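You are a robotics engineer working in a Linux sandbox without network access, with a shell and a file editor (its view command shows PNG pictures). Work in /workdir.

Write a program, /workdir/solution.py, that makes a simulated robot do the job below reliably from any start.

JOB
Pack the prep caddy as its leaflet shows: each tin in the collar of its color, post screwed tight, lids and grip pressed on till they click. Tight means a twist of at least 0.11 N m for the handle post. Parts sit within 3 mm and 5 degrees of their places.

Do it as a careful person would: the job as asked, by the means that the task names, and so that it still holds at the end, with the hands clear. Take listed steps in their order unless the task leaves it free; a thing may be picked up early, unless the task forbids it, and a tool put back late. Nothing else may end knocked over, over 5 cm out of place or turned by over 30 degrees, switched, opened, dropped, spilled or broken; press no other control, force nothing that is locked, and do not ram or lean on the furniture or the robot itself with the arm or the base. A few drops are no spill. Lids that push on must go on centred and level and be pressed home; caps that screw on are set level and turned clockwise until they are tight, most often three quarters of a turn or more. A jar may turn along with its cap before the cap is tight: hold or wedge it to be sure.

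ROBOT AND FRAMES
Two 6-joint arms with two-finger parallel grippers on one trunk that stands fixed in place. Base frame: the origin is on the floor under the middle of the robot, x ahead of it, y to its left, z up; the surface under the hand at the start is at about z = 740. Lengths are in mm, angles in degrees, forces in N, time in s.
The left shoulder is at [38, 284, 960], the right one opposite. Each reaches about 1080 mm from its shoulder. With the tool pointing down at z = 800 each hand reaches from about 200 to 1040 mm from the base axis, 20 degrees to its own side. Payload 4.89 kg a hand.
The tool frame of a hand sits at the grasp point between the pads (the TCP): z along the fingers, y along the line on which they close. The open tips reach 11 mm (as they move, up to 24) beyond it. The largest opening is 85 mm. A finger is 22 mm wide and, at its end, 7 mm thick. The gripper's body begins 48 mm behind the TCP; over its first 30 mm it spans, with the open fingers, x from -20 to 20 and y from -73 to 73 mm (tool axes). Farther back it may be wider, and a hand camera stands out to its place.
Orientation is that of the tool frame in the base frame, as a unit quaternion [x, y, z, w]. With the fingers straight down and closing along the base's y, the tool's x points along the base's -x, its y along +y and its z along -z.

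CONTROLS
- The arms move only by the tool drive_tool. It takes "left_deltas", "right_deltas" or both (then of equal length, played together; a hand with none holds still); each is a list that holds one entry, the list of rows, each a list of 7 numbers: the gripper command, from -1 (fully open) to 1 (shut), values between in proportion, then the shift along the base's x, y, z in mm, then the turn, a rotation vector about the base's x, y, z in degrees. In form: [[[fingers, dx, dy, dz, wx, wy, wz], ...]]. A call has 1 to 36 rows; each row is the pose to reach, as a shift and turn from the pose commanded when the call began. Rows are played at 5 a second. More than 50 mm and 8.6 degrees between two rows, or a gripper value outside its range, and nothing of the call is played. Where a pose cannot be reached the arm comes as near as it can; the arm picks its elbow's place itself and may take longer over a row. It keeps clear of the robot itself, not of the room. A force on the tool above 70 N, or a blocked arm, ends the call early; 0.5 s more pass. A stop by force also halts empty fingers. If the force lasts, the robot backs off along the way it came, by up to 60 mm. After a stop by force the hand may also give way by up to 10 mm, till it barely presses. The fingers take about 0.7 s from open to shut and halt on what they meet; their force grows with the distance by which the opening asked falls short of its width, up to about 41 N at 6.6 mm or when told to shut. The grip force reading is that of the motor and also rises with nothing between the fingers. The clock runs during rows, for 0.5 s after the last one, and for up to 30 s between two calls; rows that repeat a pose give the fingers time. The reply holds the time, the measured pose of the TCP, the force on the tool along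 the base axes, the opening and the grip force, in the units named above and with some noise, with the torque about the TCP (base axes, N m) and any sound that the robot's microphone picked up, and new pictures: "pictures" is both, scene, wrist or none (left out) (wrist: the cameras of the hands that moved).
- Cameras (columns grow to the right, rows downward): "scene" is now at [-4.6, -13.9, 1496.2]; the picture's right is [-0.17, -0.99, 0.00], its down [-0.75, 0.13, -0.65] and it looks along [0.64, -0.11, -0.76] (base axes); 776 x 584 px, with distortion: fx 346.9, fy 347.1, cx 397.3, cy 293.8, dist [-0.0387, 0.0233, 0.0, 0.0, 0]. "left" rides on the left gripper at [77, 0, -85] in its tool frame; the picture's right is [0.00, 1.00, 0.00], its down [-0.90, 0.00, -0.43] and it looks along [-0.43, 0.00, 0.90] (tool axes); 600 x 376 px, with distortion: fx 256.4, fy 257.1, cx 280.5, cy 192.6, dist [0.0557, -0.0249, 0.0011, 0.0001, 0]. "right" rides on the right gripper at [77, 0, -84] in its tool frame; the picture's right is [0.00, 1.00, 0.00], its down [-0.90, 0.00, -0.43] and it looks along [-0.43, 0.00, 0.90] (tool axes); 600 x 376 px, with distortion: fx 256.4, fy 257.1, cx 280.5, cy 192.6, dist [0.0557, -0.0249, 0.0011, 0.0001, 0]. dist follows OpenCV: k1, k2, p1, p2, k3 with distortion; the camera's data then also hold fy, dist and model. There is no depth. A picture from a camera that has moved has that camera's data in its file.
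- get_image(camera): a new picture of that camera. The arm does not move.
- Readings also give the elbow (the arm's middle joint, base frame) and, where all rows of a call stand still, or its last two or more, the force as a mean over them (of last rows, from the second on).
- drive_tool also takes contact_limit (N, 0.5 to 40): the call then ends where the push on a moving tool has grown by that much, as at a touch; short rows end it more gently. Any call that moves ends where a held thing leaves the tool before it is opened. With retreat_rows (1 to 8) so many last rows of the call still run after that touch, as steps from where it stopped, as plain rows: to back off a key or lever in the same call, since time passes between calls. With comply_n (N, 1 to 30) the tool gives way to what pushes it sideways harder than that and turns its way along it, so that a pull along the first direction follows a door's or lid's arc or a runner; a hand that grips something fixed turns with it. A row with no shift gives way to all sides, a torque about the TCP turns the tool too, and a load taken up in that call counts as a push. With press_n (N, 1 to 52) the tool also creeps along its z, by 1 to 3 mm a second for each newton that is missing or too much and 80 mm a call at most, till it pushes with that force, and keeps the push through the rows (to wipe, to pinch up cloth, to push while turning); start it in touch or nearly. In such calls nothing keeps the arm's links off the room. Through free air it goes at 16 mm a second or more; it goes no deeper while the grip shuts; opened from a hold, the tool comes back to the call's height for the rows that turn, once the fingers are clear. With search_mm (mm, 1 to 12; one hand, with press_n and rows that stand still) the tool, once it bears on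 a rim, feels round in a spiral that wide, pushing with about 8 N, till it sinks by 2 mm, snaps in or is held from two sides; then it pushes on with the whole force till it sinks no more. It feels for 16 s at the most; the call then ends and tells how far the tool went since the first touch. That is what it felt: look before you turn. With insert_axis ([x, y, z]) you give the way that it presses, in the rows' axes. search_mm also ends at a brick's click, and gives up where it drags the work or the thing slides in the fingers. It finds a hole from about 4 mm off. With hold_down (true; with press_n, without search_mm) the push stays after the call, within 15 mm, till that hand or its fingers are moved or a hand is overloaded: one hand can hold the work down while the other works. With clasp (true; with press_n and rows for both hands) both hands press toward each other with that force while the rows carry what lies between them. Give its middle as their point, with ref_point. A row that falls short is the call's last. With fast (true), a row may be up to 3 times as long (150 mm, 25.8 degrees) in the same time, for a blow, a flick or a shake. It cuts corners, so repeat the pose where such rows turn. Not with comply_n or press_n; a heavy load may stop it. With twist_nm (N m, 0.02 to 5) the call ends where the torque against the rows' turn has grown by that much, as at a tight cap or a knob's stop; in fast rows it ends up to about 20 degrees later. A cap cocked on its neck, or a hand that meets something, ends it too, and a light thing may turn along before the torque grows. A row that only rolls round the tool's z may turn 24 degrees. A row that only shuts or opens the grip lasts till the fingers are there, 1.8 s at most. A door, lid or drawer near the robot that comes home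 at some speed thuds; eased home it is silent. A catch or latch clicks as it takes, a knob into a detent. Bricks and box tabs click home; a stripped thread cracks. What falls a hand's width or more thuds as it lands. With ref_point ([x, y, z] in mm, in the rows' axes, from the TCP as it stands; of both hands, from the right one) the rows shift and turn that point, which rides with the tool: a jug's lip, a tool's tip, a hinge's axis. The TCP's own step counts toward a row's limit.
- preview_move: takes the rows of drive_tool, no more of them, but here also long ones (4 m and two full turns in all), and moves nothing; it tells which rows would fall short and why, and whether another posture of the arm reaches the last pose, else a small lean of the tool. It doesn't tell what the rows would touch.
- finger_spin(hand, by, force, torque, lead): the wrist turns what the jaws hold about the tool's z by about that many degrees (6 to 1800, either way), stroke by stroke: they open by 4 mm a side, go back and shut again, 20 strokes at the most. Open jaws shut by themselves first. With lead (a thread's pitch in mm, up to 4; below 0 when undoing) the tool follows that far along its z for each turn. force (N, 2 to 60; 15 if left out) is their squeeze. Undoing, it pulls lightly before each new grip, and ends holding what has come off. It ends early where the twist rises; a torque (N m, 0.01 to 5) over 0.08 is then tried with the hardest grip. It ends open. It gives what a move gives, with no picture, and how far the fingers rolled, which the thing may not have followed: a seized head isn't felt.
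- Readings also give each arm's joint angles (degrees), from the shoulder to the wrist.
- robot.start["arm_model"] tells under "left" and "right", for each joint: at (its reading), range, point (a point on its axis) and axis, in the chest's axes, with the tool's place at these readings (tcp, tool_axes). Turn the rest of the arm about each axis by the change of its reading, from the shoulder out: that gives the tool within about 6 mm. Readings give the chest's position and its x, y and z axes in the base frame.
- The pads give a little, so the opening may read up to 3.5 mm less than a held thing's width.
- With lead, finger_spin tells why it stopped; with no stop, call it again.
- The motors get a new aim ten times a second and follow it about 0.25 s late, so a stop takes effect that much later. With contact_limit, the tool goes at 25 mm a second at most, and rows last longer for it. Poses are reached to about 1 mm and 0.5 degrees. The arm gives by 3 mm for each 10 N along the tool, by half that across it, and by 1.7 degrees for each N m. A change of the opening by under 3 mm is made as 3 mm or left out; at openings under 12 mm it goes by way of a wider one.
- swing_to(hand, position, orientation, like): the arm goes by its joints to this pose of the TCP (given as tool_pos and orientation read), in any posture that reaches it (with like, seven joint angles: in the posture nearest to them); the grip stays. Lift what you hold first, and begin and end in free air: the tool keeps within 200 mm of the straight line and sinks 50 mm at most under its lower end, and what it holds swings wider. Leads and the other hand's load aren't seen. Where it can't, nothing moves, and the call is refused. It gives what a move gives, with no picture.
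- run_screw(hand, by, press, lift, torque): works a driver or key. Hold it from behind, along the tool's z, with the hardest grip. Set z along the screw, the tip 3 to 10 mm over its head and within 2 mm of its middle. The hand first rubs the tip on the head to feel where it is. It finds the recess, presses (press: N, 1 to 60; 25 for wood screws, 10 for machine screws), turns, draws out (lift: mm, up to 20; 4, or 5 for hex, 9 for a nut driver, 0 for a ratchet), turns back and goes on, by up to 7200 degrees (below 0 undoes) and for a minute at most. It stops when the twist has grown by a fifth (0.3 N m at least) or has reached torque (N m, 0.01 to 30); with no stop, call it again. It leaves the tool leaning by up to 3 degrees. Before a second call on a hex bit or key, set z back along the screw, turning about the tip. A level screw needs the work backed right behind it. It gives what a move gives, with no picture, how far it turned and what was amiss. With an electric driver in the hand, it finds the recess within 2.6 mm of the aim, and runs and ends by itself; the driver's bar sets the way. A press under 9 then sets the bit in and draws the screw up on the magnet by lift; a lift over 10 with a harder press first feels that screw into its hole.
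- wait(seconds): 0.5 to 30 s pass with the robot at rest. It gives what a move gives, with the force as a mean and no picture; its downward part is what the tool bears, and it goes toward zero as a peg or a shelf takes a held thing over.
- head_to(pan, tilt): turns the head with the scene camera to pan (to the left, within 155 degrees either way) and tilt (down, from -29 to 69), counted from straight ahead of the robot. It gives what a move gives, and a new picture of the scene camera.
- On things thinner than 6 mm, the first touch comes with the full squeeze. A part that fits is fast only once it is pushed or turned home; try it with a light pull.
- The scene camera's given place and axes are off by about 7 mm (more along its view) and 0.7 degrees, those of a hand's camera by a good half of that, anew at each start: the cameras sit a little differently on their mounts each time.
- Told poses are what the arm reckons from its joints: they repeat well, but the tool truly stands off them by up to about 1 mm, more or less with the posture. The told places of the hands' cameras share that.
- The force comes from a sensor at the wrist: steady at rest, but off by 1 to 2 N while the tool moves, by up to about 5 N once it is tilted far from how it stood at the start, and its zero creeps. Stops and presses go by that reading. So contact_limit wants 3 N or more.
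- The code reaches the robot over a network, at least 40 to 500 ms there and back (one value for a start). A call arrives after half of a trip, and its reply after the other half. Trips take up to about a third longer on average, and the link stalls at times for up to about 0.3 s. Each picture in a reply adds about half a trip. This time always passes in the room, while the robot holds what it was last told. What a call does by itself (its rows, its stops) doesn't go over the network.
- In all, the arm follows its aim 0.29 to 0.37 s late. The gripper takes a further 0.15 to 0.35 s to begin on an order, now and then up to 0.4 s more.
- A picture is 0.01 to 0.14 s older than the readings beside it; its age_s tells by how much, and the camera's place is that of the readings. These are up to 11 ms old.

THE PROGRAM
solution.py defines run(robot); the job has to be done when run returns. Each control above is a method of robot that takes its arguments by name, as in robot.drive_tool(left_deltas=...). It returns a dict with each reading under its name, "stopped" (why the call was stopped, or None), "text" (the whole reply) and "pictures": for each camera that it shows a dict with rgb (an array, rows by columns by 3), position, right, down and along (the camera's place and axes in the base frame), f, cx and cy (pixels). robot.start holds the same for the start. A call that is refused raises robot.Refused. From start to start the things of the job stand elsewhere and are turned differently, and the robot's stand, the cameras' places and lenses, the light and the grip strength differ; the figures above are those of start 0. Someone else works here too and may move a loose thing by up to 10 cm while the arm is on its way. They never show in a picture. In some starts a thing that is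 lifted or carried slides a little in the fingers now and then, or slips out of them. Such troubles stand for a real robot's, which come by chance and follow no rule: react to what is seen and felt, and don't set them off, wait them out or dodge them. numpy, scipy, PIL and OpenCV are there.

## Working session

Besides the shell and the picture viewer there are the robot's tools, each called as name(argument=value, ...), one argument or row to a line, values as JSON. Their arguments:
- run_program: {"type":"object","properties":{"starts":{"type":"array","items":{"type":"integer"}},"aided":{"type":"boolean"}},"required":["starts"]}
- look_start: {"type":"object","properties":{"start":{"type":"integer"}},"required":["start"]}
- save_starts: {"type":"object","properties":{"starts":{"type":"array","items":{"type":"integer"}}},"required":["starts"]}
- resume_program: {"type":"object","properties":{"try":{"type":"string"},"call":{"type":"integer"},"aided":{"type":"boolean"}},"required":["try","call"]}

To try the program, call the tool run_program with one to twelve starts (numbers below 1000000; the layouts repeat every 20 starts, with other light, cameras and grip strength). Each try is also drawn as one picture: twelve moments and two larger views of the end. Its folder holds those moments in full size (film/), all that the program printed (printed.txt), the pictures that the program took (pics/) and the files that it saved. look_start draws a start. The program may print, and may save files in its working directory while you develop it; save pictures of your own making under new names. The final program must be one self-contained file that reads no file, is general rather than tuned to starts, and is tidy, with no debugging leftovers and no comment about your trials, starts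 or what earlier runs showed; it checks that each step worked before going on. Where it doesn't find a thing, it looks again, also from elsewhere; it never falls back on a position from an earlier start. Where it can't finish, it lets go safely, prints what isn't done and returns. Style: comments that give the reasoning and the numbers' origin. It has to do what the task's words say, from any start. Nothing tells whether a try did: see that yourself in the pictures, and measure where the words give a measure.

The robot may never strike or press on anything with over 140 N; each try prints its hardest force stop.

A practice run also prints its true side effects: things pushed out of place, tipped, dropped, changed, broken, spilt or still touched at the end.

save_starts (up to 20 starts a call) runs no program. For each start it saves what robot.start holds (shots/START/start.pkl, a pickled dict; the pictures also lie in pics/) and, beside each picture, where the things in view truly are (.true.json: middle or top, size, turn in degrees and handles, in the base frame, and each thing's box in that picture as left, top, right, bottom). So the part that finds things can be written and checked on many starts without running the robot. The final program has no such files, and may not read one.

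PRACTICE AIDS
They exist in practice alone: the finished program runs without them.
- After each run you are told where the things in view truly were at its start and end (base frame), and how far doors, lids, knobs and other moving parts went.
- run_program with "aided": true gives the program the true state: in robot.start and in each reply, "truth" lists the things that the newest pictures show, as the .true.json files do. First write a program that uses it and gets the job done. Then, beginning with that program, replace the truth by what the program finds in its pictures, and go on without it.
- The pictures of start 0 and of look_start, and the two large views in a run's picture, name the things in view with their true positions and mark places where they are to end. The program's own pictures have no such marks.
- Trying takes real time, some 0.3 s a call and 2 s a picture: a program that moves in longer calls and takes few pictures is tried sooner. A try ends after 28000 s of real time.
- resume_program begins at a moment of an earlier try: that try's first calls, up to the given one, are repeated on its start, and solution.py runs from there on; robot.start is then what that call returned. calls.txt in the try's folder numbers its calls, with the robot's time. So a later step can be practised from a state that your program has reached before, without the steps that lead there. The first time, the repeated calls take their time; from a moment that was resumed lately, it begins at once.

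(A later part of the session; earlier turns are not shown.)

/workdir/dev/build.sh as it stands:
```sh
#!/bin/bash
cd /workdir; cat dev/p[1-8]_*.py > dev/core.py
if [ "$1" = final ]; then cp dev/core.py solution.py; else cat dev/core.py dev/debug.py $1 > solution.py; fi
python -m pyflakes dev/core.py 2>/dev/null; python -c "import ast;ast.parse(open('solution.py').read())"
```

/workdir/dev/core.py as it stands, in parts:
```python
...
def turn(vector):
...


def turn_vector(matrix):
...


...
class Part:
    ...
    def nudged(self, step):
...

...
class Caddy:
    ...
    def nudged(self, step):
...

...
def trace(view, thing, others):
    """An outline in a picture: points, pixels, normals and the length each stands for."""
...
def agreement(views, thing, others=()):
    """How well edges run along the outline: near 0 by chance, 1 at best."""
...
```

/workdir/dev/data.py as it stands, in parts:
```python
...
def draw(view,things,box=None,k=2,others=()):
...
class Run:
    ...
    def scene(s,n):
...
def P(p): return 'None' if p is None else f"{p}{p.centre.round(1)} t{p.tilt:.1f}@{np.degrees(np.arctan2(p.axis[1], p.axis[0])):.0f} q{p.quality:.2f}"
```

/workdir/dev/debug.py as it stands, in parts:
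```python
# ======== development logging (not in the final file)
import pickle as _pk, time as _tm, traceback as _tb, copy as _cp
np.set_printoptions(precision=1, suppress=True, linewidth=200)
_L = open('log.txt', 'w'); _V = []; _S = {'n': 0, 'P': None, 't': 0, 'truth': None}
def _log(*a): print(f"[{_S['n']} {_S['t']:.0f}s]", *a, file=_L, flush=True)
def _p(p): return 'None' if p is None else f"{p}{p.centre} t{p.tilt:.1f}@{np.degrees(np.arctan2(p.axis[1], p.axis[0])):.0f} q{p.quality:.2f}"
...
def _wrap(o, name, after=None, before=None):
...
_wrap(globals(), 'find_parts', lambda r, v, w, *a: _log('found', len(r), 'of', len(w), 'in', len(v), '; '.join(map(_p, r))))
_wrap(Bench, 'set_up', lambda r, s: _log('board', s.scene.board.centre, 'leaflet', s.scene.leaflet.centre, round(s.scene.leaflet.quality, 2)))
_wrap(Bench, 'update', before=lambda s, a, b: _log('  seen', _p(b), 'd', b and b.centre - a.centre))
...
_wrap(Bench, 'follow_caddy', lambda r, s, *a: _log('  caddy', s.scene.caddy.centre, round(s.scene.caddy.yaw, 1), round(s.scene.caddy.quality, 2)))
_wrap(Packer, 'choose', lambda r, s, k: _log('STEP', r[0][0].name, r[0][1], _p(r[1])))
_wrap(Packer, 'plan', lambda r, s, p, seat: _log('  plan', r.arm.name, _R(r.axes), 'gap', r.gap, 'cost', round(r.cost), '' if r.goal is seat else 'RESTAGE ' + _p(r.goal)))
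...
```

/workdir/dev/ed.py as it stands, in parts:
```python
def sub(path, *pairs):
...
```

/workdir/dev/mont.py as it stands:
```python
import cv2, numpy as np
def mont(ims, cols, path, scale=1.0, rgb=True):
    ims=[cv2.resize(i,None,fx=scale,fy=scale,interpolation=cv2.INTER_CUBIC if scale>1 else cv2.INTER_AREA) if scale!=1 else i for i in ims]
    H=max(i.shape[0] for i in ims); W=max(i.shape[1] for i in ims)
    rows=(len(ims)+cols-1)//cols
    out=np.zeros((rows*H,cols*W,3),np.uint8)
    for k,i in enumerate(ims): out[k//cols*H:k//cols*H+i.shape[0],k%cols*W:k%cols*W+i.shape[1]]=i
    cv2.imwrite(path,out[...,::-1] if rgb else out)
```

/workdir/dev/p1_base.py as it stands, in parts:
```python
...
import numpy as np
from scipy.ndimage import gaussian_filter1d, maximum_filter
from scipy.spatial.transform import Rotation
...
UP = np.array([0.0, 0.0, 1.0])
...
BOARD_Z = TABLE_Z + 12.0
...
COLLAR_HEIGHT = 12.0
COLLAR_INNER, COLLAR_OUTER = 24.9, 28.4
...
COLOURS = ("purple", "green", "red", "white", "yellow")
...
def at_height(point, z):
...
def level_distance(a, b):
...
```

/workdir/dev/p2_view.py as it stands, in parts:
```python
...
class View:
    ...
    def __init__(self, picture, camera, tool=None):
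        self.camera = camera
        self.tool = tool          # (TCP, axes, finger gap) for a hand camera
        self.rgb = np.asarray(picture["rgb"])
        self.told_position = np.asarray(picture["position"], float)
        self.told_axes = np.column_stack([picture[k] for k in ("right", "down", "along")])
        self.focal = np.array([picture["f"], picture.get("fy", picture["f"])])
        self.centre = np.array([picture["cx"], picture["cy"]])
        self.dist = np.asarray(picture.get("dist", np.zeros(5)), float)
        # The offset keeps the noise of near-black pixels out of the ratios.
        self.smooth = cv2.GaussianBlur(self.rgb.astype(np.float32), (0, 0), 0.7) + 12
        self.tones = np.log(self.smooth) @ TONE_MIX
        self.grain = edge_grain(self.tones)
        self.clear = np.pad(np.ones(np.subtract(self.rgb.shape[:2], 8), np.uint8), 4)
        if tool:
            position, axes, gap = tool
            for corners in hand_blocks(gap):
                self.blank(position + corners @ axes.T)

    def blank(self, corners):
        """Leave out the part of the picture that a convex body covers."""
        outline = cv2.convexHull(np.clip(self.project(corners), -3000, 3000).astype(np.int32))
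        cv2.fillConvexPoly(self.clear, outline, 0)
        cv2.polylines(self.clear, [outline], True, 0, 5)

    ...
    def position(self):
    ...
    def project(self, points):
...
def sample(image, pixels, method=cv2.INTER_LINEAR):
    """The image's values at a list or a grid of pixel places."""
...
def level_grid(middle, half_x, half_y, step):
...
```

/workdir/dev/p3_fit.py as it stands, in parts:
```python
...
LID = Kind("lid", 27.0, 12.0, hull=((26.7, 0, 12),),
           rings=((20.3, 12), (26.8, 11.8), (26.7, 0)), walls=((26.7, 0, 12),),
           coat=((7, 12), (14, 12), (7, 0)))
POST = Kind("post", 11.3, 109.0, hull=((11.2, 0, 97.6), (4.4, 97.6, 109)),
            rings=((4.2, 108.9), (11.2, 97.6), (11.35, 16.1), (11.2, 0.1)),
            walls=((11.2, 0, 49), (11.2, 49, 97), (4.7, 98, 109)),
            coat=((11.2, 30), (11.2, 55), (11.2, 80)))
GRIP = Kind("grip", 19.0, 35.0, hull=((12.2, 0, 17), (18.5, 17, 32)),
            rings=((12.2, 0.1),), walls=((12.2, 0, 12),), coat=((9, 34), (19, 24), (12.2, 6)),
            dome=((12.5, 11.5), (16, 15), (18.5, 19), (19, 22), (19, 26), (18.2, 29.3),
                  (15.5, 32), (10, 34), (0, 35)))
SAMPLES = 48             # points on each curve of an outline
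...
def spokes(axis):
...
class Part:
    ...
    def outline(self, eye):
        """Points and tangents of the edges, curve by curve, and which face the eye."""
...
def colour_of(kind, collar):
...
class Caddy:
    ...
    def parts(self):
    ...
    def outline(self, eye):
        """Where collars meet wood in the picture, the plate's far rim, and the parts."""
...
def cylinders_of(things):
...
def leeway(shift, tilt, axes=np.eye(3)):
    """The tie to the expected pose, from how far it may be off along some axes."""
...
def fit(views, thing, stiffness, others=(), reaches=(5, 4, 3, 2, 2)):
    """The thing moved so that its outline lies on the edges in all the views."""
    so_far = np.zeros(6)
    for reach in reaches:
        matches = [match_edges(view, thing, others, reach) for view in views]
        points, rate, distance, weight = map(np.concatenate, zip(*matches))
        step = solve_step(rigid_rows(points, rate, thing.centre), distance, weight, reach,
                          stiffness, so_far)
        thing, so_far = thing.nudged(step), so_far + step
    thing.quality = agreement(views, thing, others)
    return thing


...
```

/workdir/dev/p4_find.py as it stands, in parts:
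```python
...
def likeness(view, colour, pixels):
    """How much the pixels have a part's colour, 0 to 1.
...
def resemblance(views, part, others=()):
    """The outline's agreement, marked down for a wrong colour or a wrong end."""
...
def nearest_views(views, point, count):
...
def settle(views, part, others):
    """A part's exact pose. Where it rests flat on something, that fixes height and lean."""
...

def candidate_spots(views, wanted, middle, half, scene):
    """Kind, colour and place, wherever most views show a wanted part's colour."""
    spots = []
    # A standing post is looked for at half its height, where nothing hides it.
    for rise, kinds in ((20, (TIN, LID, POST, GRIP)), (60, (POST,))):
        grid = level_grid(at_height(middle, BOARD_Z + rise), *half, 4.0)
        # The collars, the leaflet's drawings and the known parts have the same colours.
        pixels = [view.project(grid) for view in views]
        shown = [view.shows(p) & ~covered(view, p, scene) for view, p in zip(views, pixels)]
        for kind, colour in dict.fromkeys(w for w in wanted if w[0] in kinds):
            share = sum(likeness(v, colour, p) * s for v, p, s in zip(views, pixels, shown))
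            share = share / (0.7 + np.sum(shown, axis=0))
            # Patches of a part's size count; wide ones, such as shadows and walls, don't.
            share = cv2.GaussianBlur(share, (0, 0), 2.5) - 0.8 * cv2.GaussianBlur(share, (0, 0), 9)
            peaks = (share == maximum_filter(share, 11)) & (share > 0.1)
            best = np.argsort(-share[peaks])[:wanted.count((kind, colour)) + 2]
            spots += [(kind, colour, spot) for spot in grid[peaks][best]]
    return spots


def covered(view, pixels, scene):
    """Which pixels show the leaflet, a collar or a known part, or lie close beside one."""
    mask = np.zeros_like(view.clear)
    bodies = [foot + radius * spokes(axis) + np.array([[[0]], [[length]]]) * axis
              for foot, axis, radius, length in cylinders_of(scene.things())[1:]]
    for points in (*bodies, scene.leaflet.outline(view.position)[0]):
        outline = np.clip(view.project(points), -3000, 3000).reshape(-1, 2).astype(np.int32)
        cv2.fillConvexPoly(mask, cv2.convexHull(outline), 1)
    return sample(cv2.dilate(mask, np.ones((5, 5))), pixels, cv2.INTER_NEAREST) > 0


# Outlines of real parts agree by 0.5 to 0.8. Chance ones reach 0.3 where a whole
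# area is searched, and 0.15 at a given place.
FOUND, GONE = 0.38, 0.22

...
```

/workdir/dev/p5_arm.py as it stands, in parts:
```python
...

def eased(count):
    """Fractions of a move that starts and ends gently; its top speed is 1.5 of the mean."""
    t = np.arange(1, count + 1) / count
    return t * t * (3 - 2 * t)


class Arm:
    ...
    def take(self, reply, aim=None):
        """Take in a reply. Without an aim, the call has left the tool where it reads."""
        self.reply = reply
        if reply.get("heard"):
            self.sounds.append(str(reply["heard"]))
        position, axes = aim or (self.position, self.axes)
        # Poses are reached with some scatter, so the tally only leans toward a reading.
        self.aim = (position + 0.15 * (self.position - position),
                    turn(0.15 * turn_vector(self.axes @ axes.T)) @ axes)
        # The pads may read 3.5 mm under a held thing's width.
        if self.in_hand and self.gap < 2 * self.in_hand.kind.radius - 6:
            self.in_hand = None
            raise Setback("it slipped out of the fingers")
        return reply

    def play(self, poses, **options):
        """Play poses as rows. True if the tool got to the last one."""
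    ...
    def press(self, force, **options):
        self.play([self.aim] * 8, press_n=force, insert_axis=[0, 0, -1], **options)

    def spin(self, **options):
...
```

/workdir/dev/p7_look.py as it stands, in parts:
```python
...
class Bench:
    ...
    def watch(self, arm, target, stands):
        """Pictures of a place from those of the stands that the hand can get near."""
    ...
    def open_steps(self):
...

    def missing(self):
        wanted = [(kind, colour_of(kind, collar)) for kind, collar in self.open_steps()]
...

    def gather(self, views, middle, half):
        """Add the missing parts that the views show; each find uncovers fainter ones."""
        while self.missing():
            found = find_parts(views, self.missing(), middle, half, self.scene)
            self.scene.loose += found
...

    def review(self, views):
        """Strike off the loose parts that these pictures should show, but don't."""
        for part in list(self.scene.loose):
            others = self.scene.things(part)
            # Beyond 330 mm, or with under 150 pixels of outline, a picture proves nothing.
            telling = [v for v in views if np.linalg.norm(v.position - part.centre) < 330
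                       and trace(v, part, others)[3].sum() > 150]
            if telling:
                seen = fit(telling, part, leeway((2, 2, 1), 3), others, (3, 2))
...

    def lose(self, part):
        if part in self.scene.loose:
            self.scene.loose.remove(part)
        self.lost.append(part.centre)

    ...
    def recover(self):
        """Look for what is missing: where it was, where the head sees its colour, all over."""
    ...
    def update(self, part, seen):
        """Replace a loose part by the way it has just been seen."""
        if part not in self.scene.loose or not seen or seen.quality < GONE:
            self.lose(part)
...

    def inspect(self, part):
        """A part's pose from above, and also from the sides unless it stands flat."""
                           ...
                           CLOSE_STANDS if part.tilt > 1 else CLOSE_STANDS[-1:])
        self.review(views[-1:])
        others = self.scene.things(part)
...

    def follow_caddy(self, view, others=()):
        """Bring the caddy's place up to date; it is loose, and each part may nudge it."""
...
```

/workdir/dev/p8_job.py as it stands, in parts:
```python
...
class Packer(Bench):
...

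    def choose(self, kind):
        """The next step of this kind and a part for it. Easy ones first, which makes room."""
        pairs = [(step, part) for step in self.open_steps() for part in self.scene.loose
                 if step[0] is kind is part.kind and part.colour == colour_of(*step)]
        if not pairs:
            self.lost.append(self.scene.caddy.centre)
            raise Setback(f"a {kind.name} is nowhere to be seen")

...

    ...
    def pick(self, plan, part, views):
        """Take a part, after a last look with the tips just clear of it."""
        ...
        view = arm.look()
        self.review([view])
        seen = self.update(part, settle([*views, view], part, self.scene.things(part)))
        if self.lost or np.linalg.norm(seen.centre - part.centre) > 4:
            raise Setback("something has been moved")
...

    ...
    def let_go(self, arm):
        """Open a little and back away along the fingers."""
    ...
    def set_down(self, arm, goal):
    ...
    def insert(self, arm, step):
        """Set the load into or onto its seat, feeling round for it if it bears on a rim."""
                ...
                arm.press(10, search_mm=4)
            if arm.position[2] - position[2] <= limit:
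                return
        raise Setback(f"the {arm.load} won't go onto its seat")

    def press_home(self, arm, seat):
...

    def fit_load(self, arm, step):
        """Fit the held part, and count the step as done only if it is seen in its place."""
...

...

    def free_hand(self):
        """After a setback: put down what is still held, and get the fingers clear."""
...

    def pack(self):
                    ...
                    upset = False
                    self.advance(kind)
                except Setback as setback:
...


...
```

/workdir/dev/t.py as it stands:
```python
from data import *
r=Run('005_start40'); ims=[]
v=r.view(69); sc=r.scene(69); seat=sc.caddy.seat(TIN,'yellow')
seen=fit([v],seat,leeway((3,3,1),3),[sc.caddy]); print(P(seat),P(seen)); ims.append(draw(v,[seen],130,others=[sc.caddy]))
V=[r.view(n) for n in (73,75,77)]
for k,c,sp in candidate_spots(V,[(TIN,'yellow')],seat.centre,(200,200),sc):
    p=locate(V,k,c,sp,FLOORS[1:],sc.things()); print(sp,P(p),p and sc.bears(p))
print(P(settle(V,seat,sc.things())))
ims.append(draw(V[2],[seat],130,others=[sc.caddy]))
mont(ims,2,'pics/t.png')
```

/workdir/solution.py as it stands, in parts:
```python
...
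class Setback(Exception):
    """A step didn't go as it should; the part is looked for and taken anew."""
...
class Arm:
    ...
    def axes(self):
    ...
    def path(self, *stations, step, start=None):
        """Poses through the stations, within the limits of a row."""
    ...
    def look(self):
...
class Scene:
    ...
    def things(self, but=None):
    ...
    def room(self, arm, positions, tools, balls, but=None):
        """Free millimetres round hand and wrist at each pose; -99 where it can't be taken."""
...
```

View /workdir/pics/t.png

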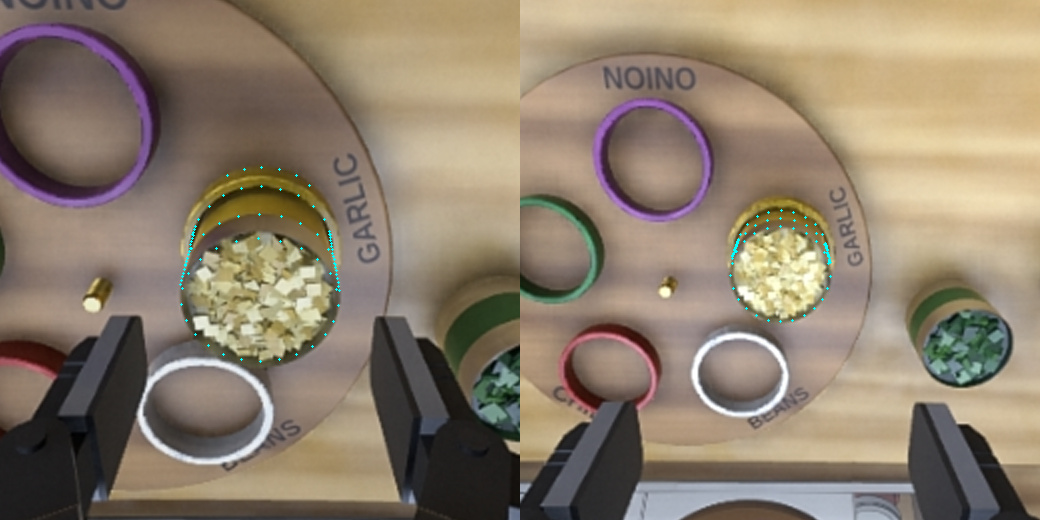

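```bash
cd /workdir && python - <<'E'
import sys; sys.path.insert(0,'dev')
from ed import sub
s=open('dev/p4_find.py').read()
a=s.index('def candidate_spots'); b=s.index('# Outlines of real parts')
s=s[:a]+'''def unexplained(view, colour, scene):
    """The picture's area that doesn't show a known thing of this colour, or the leaflet."""
    alike = ("white", "glass") if colour in ("white", "glass") else (colour,)
    known = [part for part in scene.loose + scene.caddy.parts() if part.colour in alike]
    bodies = [foot + radius * spokes(axis) + np.array([[[0]], [[length]]]) * axis
              for foot, axis, radius, length in cylinders_of(known)]
    for collar in set(alike) & set(COLOURS):
        # A ring, as twelve convex pieces.
        ring = np.array([scene.caddy.collar(collar) + radius * spokes(UP) + rise * UP for
                         radius, rise in product((COLLAR_INNER, COLLAR_OUTER), (0, COLLAR_HEIGHT))])
        bodies += [np.roll(ring, i, axis=1)[:, :5] for i in range(0, SAMPLES, 4)]
    mask = view.clear.copy()
    for points in (*bodies, scene.leaflet.outline(view.position)[0]):
        view.blank(mask, points.reshape(-1, 3))
    return mask


def candidate_spots(views, wanted, middle, half, scene):
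    """Kind, colour and place, wherever most views show a wanted part's colour."""
    spots = []
    for kind, colour in dict.fromkeys(wanted):
        masks = [unexplained(view, colour, scene) for view in views]
        # At two heights: that of a part on the board, and of one on the caddy.
        grid = np.array([level_grid(at_height(middle, BOARD_Z + rise), *half, 4.0)
                         for rise in (20, 58)])
        total, seen = 0.0, 0.7
        for view, mask in zip(views, masks):
            pixels = view.project(np.vstack(grid))
            shown = sample(mask, pixels, cv2.INTER_NEAREST)
            total, seen = total + likeness(view, colour, pixels) * shown, seen + shown
        share = (total / seen).reshape(grid.shape[:-1])
        # Patches of a part's size count; wide ones, such as shadows and walls, don't.
        share = gaussian_filter(share, (0, 2.5, 2.5)) - 0.8 * gaussian_filter(share, (0, 9, 9))
        peaks = (share == maximum_filter(share, (1, 11, 11))) & (share > 0.1)
        peaks &= share > 0.9 * maximum_filter(share, 11)
        best = np.argsort(-share[peaks])[:wanted.count((kind, colour)) + 2]
        spots += [(kind, colour, spot) for spot in grid[peaks][best]]
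    return spots


def sits(views, seat, others):
    """Whether a part is seen in its seat. Cocked on a rim, it would be 9 mm or more off."""
    seen = fit(views, seat, leeway((1.5, 1.5, 1), 0.3), others, (3, 2, 2))
    return (resemblance(views, seen, others) > FOUND
            and np.linalg.norm(seen.centre - seat.centre) < 3)


'''+s[b:]
open('dev/p4_find.py','w').write(s)
sub('dev/p1_base.py','import gaussian_filter1d,','import gaussian_filter, gaussian_filter1d,')
sub('dev/p2_view.py','self.blank(position + corners @ axes.T)','self.blank(self.clear, position + corners @ axes.T)',
'''    def blank(self, corners):
        """Leave out the part of the picture that a convex body covers."""''','''    def blank(self, mask, corners):
        """Take the area that a convex body covers out of a mask of the picture."""''',
'cv2.fillConvexPoly(self.clear,','cv2.fillConvexPoly(mask,','cv2.polylines(self.clear,','cv2.polylines(mask,')
sub('dev/p7_look.py','''        while self.missing():
            found =''','''        for step in self.next_steps():
            seat = self.scene.caddy.seat(*step)
            if ((seat.kind, seat.colour) in self.missing() and not self.occupant(seat)
                    and sits(nearest_views(views, seat.centre, 3), seat, self.scene.things())):
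                self.scene.loose.append(seat)
        while self.missing():
            found =''','''    def missing(self):''','''    def next_steps(self):
        """The leaflet leaves the order free among the tins and among the lids."""
        return [step for step in self.open_steps() if step[0] is self.open_steps()[0][0]]

    def occupant(self, seat):
        """The part, if any, that is on its seat but hasn't been made fast and checked."""
        return next((p for p in self.scene.loose if (p.kind, p.colour) == (seat.kind, seat.colour)
                     and p.tilt < 5 and level_distance(p.centre, seat.centre) < 3
                     and abs(p.floor - seat.floor) < 6), None)

    def missing(self):''')
sub('dev/p3_fit.py','''    for reach in reaches:
        matches''','''    for reach in reaches if views else ():
        matches''')
s=open('dev/p8_job.py').read()
a=s.index('    def fit_load'); b=s.index('    def free_hand')
s=s[:a]+'''    def finish(self, arm, step):
        """Make a part fast on its seat; the step counts only if it is then seen there."""
        seat = self.scene.caddy.seat(*step)
        part = self.occupant(seat)
        if level_distance(arm.position, seat.centre) > 40:
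            self.watch(arm, seat.foot + seat.kind.height * UP, [(50, 0, 0)])
        self.scene.loose.remove(part)
        fasten = {LID: self.press_home, POST: self.screw_home, GRIP: self.press_home}
        if seat.kind in fasten and not fasten[seat.kind](arm, seat):
            raise Setback(f"the {seat} didn't go home")
        view = arm.look()
        self.follow_caddy(view, [seat])
        if not sits([view], self.scene.caddy.seat(*step), self.scene.things()):
            raise Setback(f"the {seat} doesn't sit in its place")
        self.scene.caddy.fitted += (step,)
        arm.sounds.clear()

    def advance(self):
        """Carry one part: to its seat, or to a place where it can be taken better."""
        if self.lost:
            self.recover()
        for step in self.next_steps():
            if self.occupant(self.scene.caddy.seat(*step)):
                return self.finish(self.busy, step)
        step, part = self.choose()
        part, views = self.inspect(part)
        seat = self.scene.caddy.seat(*step)
        plan = self.plan(part, seat)
        self.pick(plan, part, views)
        if plan.goal is seat:
            return self.insert(plan.arm, step)
        return self.set_down(plan.arm, plan.goal)

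'''+s[b:]
s=s.replace('self.advance(kind)','self.advance()')
s=s.replace('''            if arm.position[2] - position[2] <= limit:
                return
''','''            if arm.position[2] - position[2] <= limit:
                self.scene.loose.append(self.scene.caddy.seat(*step))
                return self.let_go(arm)
''')
s=s.replace('''    def choose(self, kind):
        """The next step of this kind and a part for it. Easy ones first, which makes room."""
        pairs = [(step, part) for step in self.open_steps() for part in self.scene.loose
                 if step[0] is kind is part.kind and part.colour == colour_of(*step)]
''','''    def choose(self):
        """The next step and a part for it. Easy ones go first, which makes room."""
        pairs = [(step, part) for step in self.next_steps() for part in self.scene.loose
                 if (part.kind, part.colour) == (step[0], colour_of(*step))]
''').replace('f"a {kind.name} is nowhere','f"a {self.next_steps()[0][0].name} is nowhere')
open('dev/p8_job.py','w').write(s)
sub('dev/debug.py',"lambda r, s, k: _log('STEP'","lambda r, s: _log('STEP'","_wrap(Bench, 'set_up'","""def _sits(r, v, seat, o):
    seen = fit(v, seat, leeway((1.5, 1.5, 1), 0.3), o, (3, 2, 2)); _log('  sits', r, seat, seen.centre - seat.centre, round(resemblance(v, seen, o), 2))
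_wrap(globals(), 'sits', _sits)
_wrap(Bench, 'set_up'""")
E
dev/build.sh; python dev/tfind.py | grep -v board | sed -E 's/(oni|pob|chi|bea|gar|lid|pos|gri) [01]\.[0-9]\/-?[0-2]\/0\.[5-9][0-9] //g'; python dev/t.py
```

```text
    bea 1.6/2/0.44[ 0.99  0.16 -0.  ] 18.4
    18.5
    chi 4.4/2/0.42[ 1.  0. -0.] 18.3
    bea 1.2/0/0.49[ 1.   -0.09 -0.  ] 17.9
    bea 1.3/-2/0.46[-1.   -0.07 -0.  ] 16.4
    bea 1.8/-2/0.49[-0.01  1.   -0.  ] lid 1.1/-3/0.59 19.0
    chi 1.5/-3/0.74 16.7
    16.4
yellow tin[602.7  17.4 791. ] t0.0@0 q0.00 yellow tin[600.   17.6 791.4] t8.2@-1 q0.67
[598.73  21.4  810.  ] yellow tin[601.   18.2 790.4] t8.5@-10 q0.59 True
[602.73  17.4  772.  ] yellow tin[601.   18.1 790.5] t8.4@-10 q0.59 True
[ 694.73 -182.6   772.  ] yellow tin[ 687.7 -158.9  838. ] t90.0@35 q0.08 False
yellow tin[601.   18.1 790.4] t8.5@-9 q0.59
```

run_program(
  starts=[40,45,42],
  aided=true,
)

```text
start 40: the program ran to its end; ended at 553 s after 270 calls; force stops 0; side effects: none; picture: runs/006_start40/film.png
truly, at the start (base frame, mm): tin of diced onion middle [542.0, 223.0, 775.0], turned 20.0 degrees; tin of diced poblano middle [649.0, 117.0, 775.0], turned 137.0 degrees; tin of diced chile middle [623.0, 195.0, 775.0], turned -90.0 degrees; tin of white beans middle [756.0, 285.0, 775.0], turned -37.0 degrees; tin of minced garlic middle [553.0, 125.0, 775.0], turned -90.0 degrees; window lid middle [468.0, -233.0, 754.0], turned 174.0 degrees; window lid middle [474.0, -369.0, 755.0], turned -16.0 degrees; window lid middle [623.0, -280.0, 758.0], turned -90.0 degrees; window lid middle [558.0, -428.0, 754.0], turned 82.0 degrees; window lid middle [671.0, -365.0, 758.0], turned -34.0 degrees; handle post middle [708.0, -205.0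, 806.0], turned -90.0 degrees; ball grip middle [713.0, -270.0, 769.0], turned -90.0 degrees; prep caddy middle [623.0, -45.0, 767.0], turned -90.0 degrees; bamboo prep board middle [623.0, -45.0, 752.0], turned -90.0 degrees; caddy leaflet middle [883.0, -30.0, 873.0], turned -90.0 degrees
truly, at the end (base frame, mm): tin of diced onion middle [558.0, -44.0, 791.0], turned 157.0 degrees; tin of diced poblano middle [604.0, -107.0, 791.0], turned 138.0 degrees; tin of diced chile middle [677.0, -83.0, 791.0], turned -88.0 degrees; tin of white beans middle [676.0, -5.0, 791.0], turned -36.0 degrees; tin of minced garlic middle [603.0, 18.0, 791.0], turned -90.0 degrees; window lid middle [468.0, -233.0, 754.0], turned 175.0 degrees; window lid middle [474.0, -369.0, 755.0], turned -15.0 degrees; window lid middle [558.0, -44.0, 811.0], turned -90.0 degrees; window lid middle [558.0, -428.0, 754.0], turned 82.0 degrees; window lid middle [671.0, -365.0, 758.0], turned -34.0 degrees; handle post middle [708.0, -205.0, 806.0], turned -90.0 degrees; ball grip middle [713.0, -270.0, 769.0], turned -90.0 degrees
Setback: it slipped out of the fingers.
Setback: something has been moved.
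Setback: something has been moved.
Setback: a move ended early: out of reach.
Setback: a move ended early: out of reach.
Setback: a move ended early: out of reach.
Setback: a move ended early: out of reach.
Gave up, as a move ended early: out of reach.
Not done: the lid of the purple collar.
Not done: the lid of the green collar.
Not done: the lid of the red collar.
Not done: the lid of the white collar.
Not done: the lid of the yellow collar.
Not done: the post.
Not done: the grip.

start 45: the program ran to its end; ended at 277 s after 126 calls; force stops 0; side effects: none; picture: runs/006_start45/film.png
truly, at the start (base frame, mm): tin of diced onion middle [604.0, 309.0, 775.0], turned -82.0 degrees; tin of diced poblano middle [656.0, 178.0, 775.0], turned -89.0 degrees; tin of diced chile middle [435.0, 229.0, 763.0], turned 88.0 degrees; tin of white beans middle [717.0, 275.0, 775.0], turned 36.0 degrees; tin of minced garlic middle [570.0, 200.0, 775.0], turned 160.0 degrees; window lid middle [630.0, -323.0, 758.0], turned -56.0 degrees; window lid middle [514.0, -238.0, 758.0], turned -14.0 degrees; window lid middle [705.0, -227.0, 758.0], turned -138.0 degrees; window lid middle [521.0, -343.0, 758.0], turned -76.0 degrees; window lid middle [708.0, -305.0, 758.0], turned -90.0 degrees; handle post middle [708.0, -155.0, 806.0], turned -90.0 degrees; ball grip middle [575.0, -162.0, 769.0], turned -153.0 degrees; prep caddy middle [623.0, 5.0, 767.0], turned -90.0 degrees; bamboo prep board middle [623.0, 5.0, 752.0], turned -90.0 degrees; caddy leaflet middle [868.0, 5.0, 873.0], turned -90.0 degrees
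truly, at the end (base frame, mm): tin of diced onion middle [604.0, 309.0, 775.0], turned -82.0 degrees; tin of diced poblano middle [656.0, 178.0, 775.0], turned -89.0 degrees; tin of diced chile middle [435.0, 229.0, 763.0], turned 88.0 degrees; tin of white beans middle [717.0, 275.0, 775.0], turned 36.0 degrees; tin of minced garlic middle [570.0, 200.0, 775.0], turned 160.0 degrees; window lid middle [630.0, -323.0, 758.0], turned -56.0 degrees; window lid middle [514.0, -238.0, 758.0], turned -14.0 degrees; window lid middle [705.0, -227.0, 758.0], turned -138.0 degrees; window lid middle [521.0, -343.0, 758.0], turned -76.0 degrees; window lid middle [708.0, -305.0, 758.0], turned -90.0 degrees; handle post middle [708.0, -155.0, 806.0], turned -90.0 degrees; ball grip middle [575.0, -162.0, 769.0], turned -153.0 degrees
Setback: something has been moved.
Setback: something has been moved.
Setback: something has been moved.
Setback: something has been moved.
Setback: something has been moved.
Setback: something has been moved.
Gave up, as something has been moved.
Not done: the tin of the purple collar.
Not done: the tin of the green collar.
Not done: the tin of the red collar.
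Not done: the tin of the white collar.
Not done: the tin of the yellow collar.
Not done: the lid of the purple collar.
Not done: the lid of the green collar.
Not done: the lid of the red collar.
Not done: the lid of the white collar.
Not done: the lid of the yellow collar.
Not done: the post.
Not done: the grip.

start 42: the program ran to its end; ended at 676 s after 307 calls; force stops 0; side effects: none; picture: runs/006_start42/film.png
truly, at the start (base frame, mm): tin of diced onion middle [831.0, 242.0, 775.0], turned 124.0 degrees; tin of diced poblano middle [864.0, 95.0, 775.0], turned 89.0 degrees; tin of diced chile middle [754.0, 215.0, 775.0], turned 97.0 degrees; tin of white beans middle [964.0, 184.0, 763.0], turned -81.0 degrees; tin of minced garlic middle [703.0, 75.0, 775.0], turned -90.0 degrees; window lid middle [626.0, -264.0, 756.0], turned 69.0 degrees; window lid middle [750.0, -336.0, 758.0], turned -164.0 degrees; window lid middle [658.0, -437.0, 758.0], turned -78.0 degrees; window lid middle [896.0, -467.0, 754.0], turned 147.0 degrees; window lid middle [886.0, -370.0, 758.0], turned 40.0 degrees; handle post middle [858.0, -255.0, 806.0], turned -90.0 degrees; ball grip middle [776.0, -264.0, 769.0], turned -68.0 degrees; prep caddy middle [773.0, -95.0, 767.0], turned -90.0 degrees; bamboo prep board middle [773.0, -95.0, 752.0], turned -90.0 degrees
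truly, at the end (base frame, mm): tin of diced onion middle [710.0, -96.0, 791.0], turned 124.0 degrees; tin of diced poblano middle [755.0, -158.0, 791.0], turned 89.0 degrees; tin of diced chile middle [829.0, -134.0, 791.0], turned 97.0 degrees; tin of white beans middle [829.0, -56.0, 791.0], turned 113.0 degrees; tin of minced garlic middle [754.0, -33.0, 791.0], turned -90.0 degrees; window lid middle [626.0, -264.0, 756.0], turned 69.0 degrees; window lid middle [751.0, -336.0, 758.0], turned -164.0 degrees; window lid middle [659.0, -437.0, 758.0], turned -78.0 degrees; window lid middle [896.0, -468.0, 754.0], turned 147.0 degrees; window lid middle [710.0, -96.0, 811.0], turned 40.0 degrees; handle post middle [859.0, -255.0, 806.0], turned -90.0 degrees; ball grip middle [777.0, -264.0, 769.0], turned -68.0 degrees
Setback: something has been moved.
Setback: the white tin is no longer where it was.
Setback: a move ended early: out of reach.
Setback: a move ended early: out of reach.
Setback: a move ended early: out of reach.
Setback: a move ended early: out of reach.
Setback: a move ended early: out of reach.
Setback: a move ended early: out of reach.
Gave up, as a move ended early: out of reach.
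Not done: the lid of the purple collar.
Not done: the lid of the green collar.
Not done: the lid of the red collar.
Not done: the lid of the white collar.
Not done: the lid of the yellow collar.
Not done: the post.
Not done: the grip.
```

```bash
cd /workdir; for s in 40 45 42; do echo == $s; grep -E "LOSE|SETBACK|found|RESTAGE" runs/006_start$s/log.txt | cut -c1-170 | head -14; done; grep -B12 -m1 "out of reach" runs/006_start40/log.txt | cut -c1-400
```

```text
== 40
[54 104s] found 12 of 12 in 14 red tin[622.7 194.9 775. ] t0.0@-160 q0.73; grip[ 713.2 -269.6  769.5] t0.0@88 q0.72; green tin[648.6 117.  775. ] t0.0@-101 q0.72; post[ 7
[96 200s]   SETBACK it slipped out of the fingers ['travel', 'move', 'play', 'take']
[104 218s] found 1 of 1 in 3 purple tin[500.9 118.  776. ] t90.0@-85 q0.68
[144 296s]   plan left lean45 yaw-86 gap 70.0 cost 43 RESTAGE purple tin[541.6 172.9 775. ] t0.0@0 q0.66
[179 370s]   LOSE lid[ 671.6 -364.4  758. ] t0.0@125 q0.62
[179 370s]   SETBACK something has been moved ['run', 'pack', 'advance', 'pick']
[187 388s] found 1 of 1 in 3 lid[ 671.5 -363.9  758. ] t0.0@-164 q0.57
[192 395s]   LOSE lid[ 671.5 -363.9  758. ] t0.0@-164 q0.57
[192 395s]   SETBACK something has been moved ['run', 'pack', 'advance', 'pick']
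[200 414s] found 1 of 1 in 3 lid[ 671.4 -364.2  758. ] t0.0@-171 q0.56
[222 452s]   SETBACK a move ended early: out of reach ['advance', 'finish', 'press_home', 'move']
[237 483s]   SETBACK a move ended early: out of reach ['advance', 'finish', 'press_home', 'move']
[252 514s]   SETBACK a move ended early: out of reach ['advance', 'finish', 'press_home', 'move']
[267 545s]   SETBACK a move ended early: out of reach ['advance', 'finish', 'press_home', 'move']
== 45
[53 110s] found 12 of 12 in 14 purple tin[603.8 309.5 775. ] t0.0@-78 q0.74; grip[ 575.3 -162.3  769.5] t0.0@-95 q0.73; green tin[655.7 178.6 775. ] t0.0@-111 q0.72; lid[
[55 133s]   LOSE red tin[433.  228.7 764. ] t90.0@3 q0.48
[58 137s]   SETBACK something has been moved ['run', 'pack', 'advance', 'pick']
[66 157s] found 1 of 1 in 3 red tin[435.  228.1 764. ] t90.0@179 q0.54
[68 160s]   LOSE red tin[435.  228.1 764. ] t90.0@179 q0.54
[71 164s]   SETBACK something has been moved ['run', 'pack', 'advance', 'pick']
[79 184s] found 1 of 1 in 3 red tin[435.2 228.1 764. ] t90.0@179 q0.54
[81 186s]   LOSE red tin[435.2 228.1 764. ] t90.0@179 q0.54
[84 190s]   SETBACK something has been moved ['run', 'pack', 'advance', 'pick']
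[92 210s] found 1 of 1 in 3 red tin[435.1 228.  764. ] t90.0@180 q0.53
[94 213s]   LOSE red tin[435.1 228.  764. ] t90.0@180 q0.53
[97 217s]   SETBACK something has been moved ['run', 'pack', 'advance', 'pick']
[105 237s] found 1 of 1 in 3 red tin[435.2 228.1 764. ] t90.0@179 q0.53
[107 239s]   LOSE red tin[435.2 228.1 764. ] t90.0@179 q0.53
== 42
[52 105s] found 12 of 12 in 14 purple tin[830.  242.2 775. ] t0.0@-65 q0.73; red tin[752.8 215.3 775. ] t0.0@136 q0.73; green tin[862.9  95.4 775. ] t0.0@60 q0.72; grip[ 
[70 155s]   LOSE white tin[961.8 184.  764. ] t90.0@10 q0.47
[73 159s]   SETBACK something has been moved ['run', 'pack', 'advance', 'pick']
[81 177s] found 1 of 1 in 3 white tin[962.2 184.2 764. ] t90.0@11 q0.48
[135 287s]   plan left lean17 yaw-170 gap 70.0 cost 65 RESTAGE white tin[851.5 204.9 776. ] t90.0@180 q0.48
[156 345s]   LOSE white tin[851.5 204.9 776. ] t90.0@180 q0.48
[156 345s]   LOSE white tin[851.5 204.9 776. ] t90.0@180 q0.48
[156 345s]   SETBACK the white tin is no longer where it was ['pack', 'advance', 'inspect', 'update']
[164 364s] found 1 of 1 in 3 white tin[851.8 198.1 776. ] t90.0@180 q0.47
[170 381s]   plan left lean45 yaw0 gap 70.0 cost 47 RESTAGE white tin[831.5 184.9 775. ] t0.0@0 q0.48
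[222 489s]   SETBACK a move ended early: out of reach ['advance', 'finish', 'press_home', 'move']
[237 520s]   SETBACK a move ended early: out of reach ['advance', 'finish', 'press_home', 'move']
[252 552s]   SETBACK a move ended early: out of reach ['advance', 'finish', 'press_home', 'move']
[270 594s]   SETBACK a move ended early: out of reach ['advance', 'finish', 'press_home', 'move']
[200 414s] STEP lid purple lid[ 623.2 -279.2  758. ] t0.0@12 q0.53
[202 416s]   seen lid[ 623.4 -279.5  758. ] t0.0@171 q0.48 d [ 0.2 -0.3  0. ]
[202 416s]   plan right lean0 yaw-0 gap 76.0 cost 22 
[205 420s]   seen lid[ 622.9 -279.3  758. ] t0.0@14 q0.52 d [-0.5  0.2 -0. ]
[207 423s]      r {'contact_limit': 5.0} [622.9, -279.4, 775.1] F [0.2, -0.4, 0.4] gap 75.9 
[211 432s]   load lid[557.3 -44.7 834.1] t0.2@-101 q0.65 slid [-0.4  0.7 -0.3] 0.2 gap 54.3
[211 432s]   caddy [623.  -43.8 768. ] 180.4 0.65
[213 436s]      r {'contact_limit': 5.0} [556.9, -44.5, 829.1] F [0.1, -0.5, 1.8] gap 54.3 TOUCH 
[213 436s]   proud 1.4
[219 446s]      r {'contact_limit': 5.0} [557.0, -44.5, 842.7] F [-0.2, -0.4, 1.7] gap 0.0 TOUCH 
[219 446s]   proud 1.2
[220 448s]      r {'press_n': 25} [557.7, -44.4, 840.9] F [-4.6, -3.1, 23.5] gap 0.0 heard: snap
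[222 452s]   SETBACK a move ended early: out of reach ['advance', 'finish', 'press_home', 'move']
```

```bash
cd /workdir && awk '/^\[13[5-9]|^\[1[4-9][0-9]|^\[2[01][0-9]|^\[220/' runs/006_start42/log.txt | cut -c1-200; grep "cal \|caddy" runs/006_start42/log.txt | cut -c1-100 | head -12
```

```text
[135 287s]   seen white tin[962.2 184.3 764. ] t90.0@10 q0.48 d [ 0.   0.1 -0. ]
[135 287s]   plan left lean17 yaw-170 gap 70.0 cost 65 RESTAGE white tin[851.5 204.9 776. ] t90.0@180 q0.48
[139 301s]   seen white tin[962.9 184.4 764. ] t90.0@10 q0.49 d [ 0.7  0.1 -0. ]
[141 307s]      l {'contact_limit': 5.0} [967.6, 187.8, 774.4] F [-0.4, 0.4, -0.5] gap 70.8 
[146 320s]   load white tin[850.2 205.4 800.1] t88.1@-180 q0.61 slid [1.3 0.5 1.7] 1.7 gap 47.6
[148 325s]      l {'contact_limit': 5.0} [847.2, 204.5, 787.6] F [-1.6, 0.3, 0.7] gap 47.6 TOUCH 
[148 325s]   proud -0.8
[150 328s] STEP tin white white tin[851.5 204.9 776. ] t90.0@180 q0.48
[156 345s]   LOSE white tin[851.5 204.9 776. ] t90.0@180 q0.48
[156 345s]   seen white tin[852.2 198.  776. ] t90.0@-180 q0.49 d [ 0.7 -6.9 -0. ]
[156 345s]   LOSE white tin[851.5 204.9 776. ] t90.0@180 q0.48
[156 345s]   SETBACK the white tin is no longer where it was ['pack', 'advance', 'inspect', 'update']
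[164 364s]   sits False white tin [0. 0. 0.] 0.0
[164 364s] found 1 of 1 in 3 white tin[851.8 198.1 776. ] t90.0@180 q0.47
[164 364s] STEP tin white white tin[851.8 198.1 776. ] t90.0@180 q0.47
[170 381s]   seen white tin[852.1 198.  776. ] t90.0@-180 q0.48 d [ 0.3 -0.1 -0. ]
[170 381s]   plan left lean45 yaw0 gap 70.0 cost 47 RESTAGE white tin[831.5 184.9 775. ] t0.0@0 q0.48
[173 388s]   seen white tin[851.9 198.3 776. ] t90.0@180 q0.53 d [-0.1  0.2 -0. ]
[175 394s]      l {'contact_limit': 5.0} [836.7, 198.2, 783.1] F [-0.8, -1.1, -1.5] gap 70.4 
[179 403s]   load white tin[831.5 185.6 799.2] t0.4@-150 q0.71 slid [-0.2  0.2  0.2] 0.1 gap 48.0
[181 407s]      l {'contact_limit': 5.0} [835.5, 191.0, 791.2] F [-2.6, 0.4, 1.1] gap 48.0 TOUCH 
[181 407s]   proud 1.2
[183 410s] STEP tin white white tin[831.5 184.9 775. ] t0.0@0 q0.48
[185 415s]   seen white tin[830.3 183.9 775. ] t0.0@52 q0.50 d [-1.2 -1.  -0. ]
[185 415s]   plan left lean7 yaw0 gap 70.0 cost 19 
[188 419s]   seen white tin[830.2 184.1 775. ] t0.0@115 q0.58 d [-0.1  0.2 -0. ]
[190 424s]      l {'contact_limit': 5.0} [829.5, 184.4, 792.5] F [0.1, 0.2, -0.9] gap 70.8 
[194 433s]   load white tin[826.3 -55.5 816.5] t0.7@-152 q0.66 slid [-0.3  0.6  0.6] 0.7 gap 47.6
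[194 433s]   caddy [772.5 -94.3 768. ] 179.9 0.69
[196 437s]      l {'contact_limit': 5.0} [825.0, -55.6, 808.6] F [-0.4, -0.6, -0.4] gap 47.6 TOUCH 
[196 437s]   proud -0.5
[199 440s]   caddy [772.2 -94.3 768. ] 180.0 0.72
[199 440s]   sits True white tin [-0.   0.1 -0.1] 0.62
[199 440s] STEP lid purple lid[ 885.5 -370.6  758. ] t0.0@-103 q0.59
[202 452s]   seen lid[ 885.5 -370.7  758. ] t0.0@-116 q0.58 d [ 0.  -0.1  0. ]
[202 452s]   plan right lean0 yaw0 gap 76.0 cost 22 
[205 456s]   seen lid[ 885.5 -370.2  758. ] t0.0@4 q0.58 d [-0.1  0.4 -0. ]
[207 459s]      r {'contact_limit': 5.0} [885.8, -370.7, 774.5] F [-1.0, 0.0, 0.6] gap 76.4 
[211 469s]   load lid[706. -95. 834.] t0.5@59 q0.63 slid [ 0.4 -1.  -0.2] 0.4 gap 54.5
[211 469s]   caddy [772.5 -95.6 768. ] 179.9 0.66
[213 474s]      r {'contact_limit': 5.0} [707.0, -94.7, 829.1] F [-1.5, -0.3, 1.3] gap 54.5 TOUCH 
[213 474s]   proud 1.7
[219 483s]      r {'contact_limit': 5.0} [707.0, -95.7, 842.3] F [-1.4, -0.4, 1.3] gap 0.0 TOUCH 
[219 483s]   proud 0.8
[220 486s]      r {'press_n': 25} [706.7, -95.8, 840.7] F [-7.5, -3.1, 24.7] gap 0.0 heard: snap
[15 37s] cal 6 [772.8 -95.5 768. ] 179.8 0.78 [ 3.6  1.4  4.1 -0.1  0.3  0.2] from [ 767.5 -100.   7
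[40 88s] cal 6 [772.3 -94.4 768. ] 179.9 0.79 [-3.   0.3 11.1 -0.1  0.   0. ] from [772.8 -95.5 768.
[63 144s]   caddy [772.2 -94.4 768. ] 179.9 0.84
[68 152s]   caddy [772.3 -94.4 768. ] 180.0 0.8
[92 200s]   caddy [772.5 -94.7 768. ] 179.9 0.76
[97 207s]   caddy [772.5 -94.8 768. ] 179.9 0.75
[108 232s]   caddy [772.3 -94.4 768. ] 179.9 0.74
[113 240s]   caddy [772.4 -94.8 768. ] 180.0 0.74
[124 263s]   caddy [772.2 -94.6 768. ] 180.0 0.72
[129 271s]   caddy [772.4 -94.7 768. ] 180.0 0.7
[194 433s]   caddy [772.5 -94.3 768. ] 179.9 0.69
[199 440s]   caddy [772.2 -94.3 768. ] 180.0 0.72
```

```bash
cd /workdir && cat > dev/t.py <<'E'
from data import *
rows=[];ims=[]
for name in ('006_start40','006_start45','006_start42'):
    r=Run(name)
    for n,m in r.V.items():
        if not ({'pick','inspect'} & set(m['where'])): continue
        v=r.view(n); sc=r.scene(n)
        for p in sc.loose:
            o=sc.things(p); L=trace(v,p,o)[3].sum(); d=np.linalg.norm(v.position-p.centre)
            if L<100 or d>330: continue
            pts,_,f=p.outline(v.position); share=(trace(v,p,o)[3]>0).sum()/f.sum()
            q=resemblance([v],fit([v],p,leeway((2,2,1),3),o,(3,2)),o)
            fake=p.nudged(np.r_[40,35,0,0,0,0]); qf=resemblance([v],fit([v],fake,leeway((2,2,1),3),o,(3,2)),o)
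            rows.append((q,qf,share))
            if q<0.3 and len(ims)<12 and not (name[-2:]=='45' and n>75): print(name,n,P(p),f'L{L:.0f} d{d:.0f} share{share:.2f} q{q:.2f} a{agreement([v],p,o):.2f}'); ims.append(draw(v,[p],60,others=o))
R=np.array(rows); print(len(R),np.percentile(R[:,0],[1,5,20,50]),np.percentile(R[:,1],[50,90,95,99]))
mont(ims,4,'pics/t.png')
E
python dev/t.py
```

```text
006_start40 109 green tin[648.6 117.  775. ] t0.0@-101 q0.72 L366 d202 share0.75 q0.28 a0.68
006_start40 127 purple tin[500.9 118.  776. ] t90.0@-85 q0.68 L115 d166 share0.18 q0.26 a0.29
006_start40 179 lid[ 671.6 -364.4  758. ] t0.0@125 q0.62 L174 d203 share0.50 q0.15 a0.50
006_start40 192 lid[ 671.5 -363.9  758. ] t0.0@-164 q0.57 L190 d203 share0.60 q0.14 a0.51
006_start45 55 red tin[433.  228.7 764. ] t90.0@3 q0.48 L156 d240 share0.28 q0.09 a0.20
006_start45 68 red tin[435.  228.1 764. ] t90.0@179 q0.54 L163 d240 share0.31 q0.08 a0.20
006_start42 70 white tin[961.8 184.  764. ] t90.0@10 q0.47 L154 d297 share0.59 q0.16 a0.17
006_start42 152 white tin[851.5 204.9 776. ] t90.0@180 q0.48 L414 d216 share1.00 q0.24 a0.13
006_start42 156 white tin[851.5 204.9 776. ] t90.0@180 q0.48 L416 d225 share1.00 q0.19 a0.20
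159 [0.08 0.16 0.49 0.63] [0.   0.02 0.04 0.09]
```

View /workdir/pics/t.png

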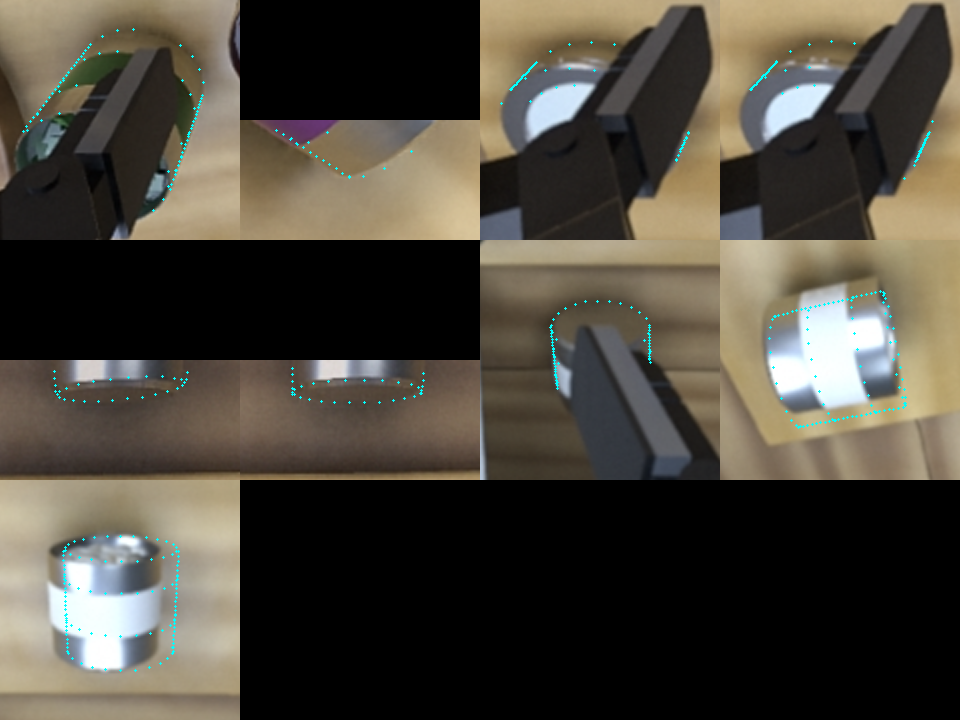

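```bash
cd /workdir && python - <<'E'
import sys; sys.path.insert(0,'dev')
from ed import sub
sub('dev/p5_arm.py','''        # Poses are reached with some scatter, so the tally only leans toward a reading.
        self.aim = (position + 0.15 * (self.position - position),
                    turn(0.15 * turn_vector(self.axes @ axes.T)) @ axes)
''','''        # Poses are reached to about 1 mm, so only a greater miss shows a wrong tally.
        trust = np.clip(np.linalg.norm(self.position - position) / 2, 0.4, 1) ** 2
        self.aim = (position + trust * (self.position - position),
                    turn(trust * turn_vector(self.axes @ axes.T)) @ axes)
''','''        self.play([self.aim] * 8, press_n=force, insert_axis=[0, 0, -1], **options)
''','''        """Push straight down; then take the push off again, as it outlasts the call."""
        self.play([self.aim] * 8, press_n=force, insert_axis=[0, 0, -1], **options)
        position, axes = self.aim
        self.play([(position + share * GIVE * force * UP, axes) for share in eased(3)])
        self.take(self.reply)
''','''def eased(count):''','''GIVE = 0.3               # mm for each newton along the tool, from the robot's data


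def eased(count):''')
sub('dev/p4_find.py','''area is searched, and 0.15 at a given place.
FOUND, GONE = 0.38, 0.22''','''area is searched, and 0.1 at a given place.
FOUND, GONE = 0.38, 0.15''','''def sits(views''','''def in_plain_sight(view, part, others):
    """Near enough to tell, and hardly cut by the frame, a finger or another thing."""
    seen = (trace(view, part, others)[3] > 0).sum() / part.outline(view.position)[2].sum()
    return seen > 0.85 and np.linalg.norm(view.position - part.centre) < 330


def sits(views''')
sub('dev/p7_look.py','''    def review(self, views):''','''    def review(self, views, but=None):''','''        for part in list(self.scene.loose):
            others = self.scene.things(part)
            # Beyond 330 mm, or with under 150 pixels of outline, a picture proves nothing.
            telling = [v for v in views if np.linalg.norm(v.position - part.centre) < 330
                       and trace(v, part, others)[3].sum() > 150]
''','''        for part in [p for p in self.scene.loose if p is not but]:
            others = self.scene.things(part)
            telling = [view for view in views if in_plain_sight(view, part, others)]
''','self.review(views[-1:])','self.review(views[-1:], part)',
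'if part not in self.scene.loose or not seen or seen.quality < GONE:','if not seen or seen.quality < (FOUND + GONE) / 2:',
'''        if part in self.scene.loose:
            self.scene.loose.remove(part)
''','''        self.scene.loose.remove(part)
''')
sub('dev/p8_job.py','''        self.review([view])
        seen = self.update(part, settle([*views, view], part, self.scene.things(part)))
''','''        self.review([view], part)
        others = self.scene.things(part)
        seen = settle([*views, view], part, others)
        # Only the newest picture tells whether it is still there.
        seen.quality = resemblance([view], seen, others)
        self.update(part, seen)
''')
sub('dev/debug.py',"import pickle as _pk,","import builtins as _b, pickle as _pk,","def _log(*a): print(","""def print(*a, **k):
    if str(a[0]).startswith('Not done') and _S.setdefault('nd', a[0]) != a[0]: return
    _b.print(*a, **k)
def _log(*a): print(""")
E
dev/build.sh
```

```text
(no output)
```

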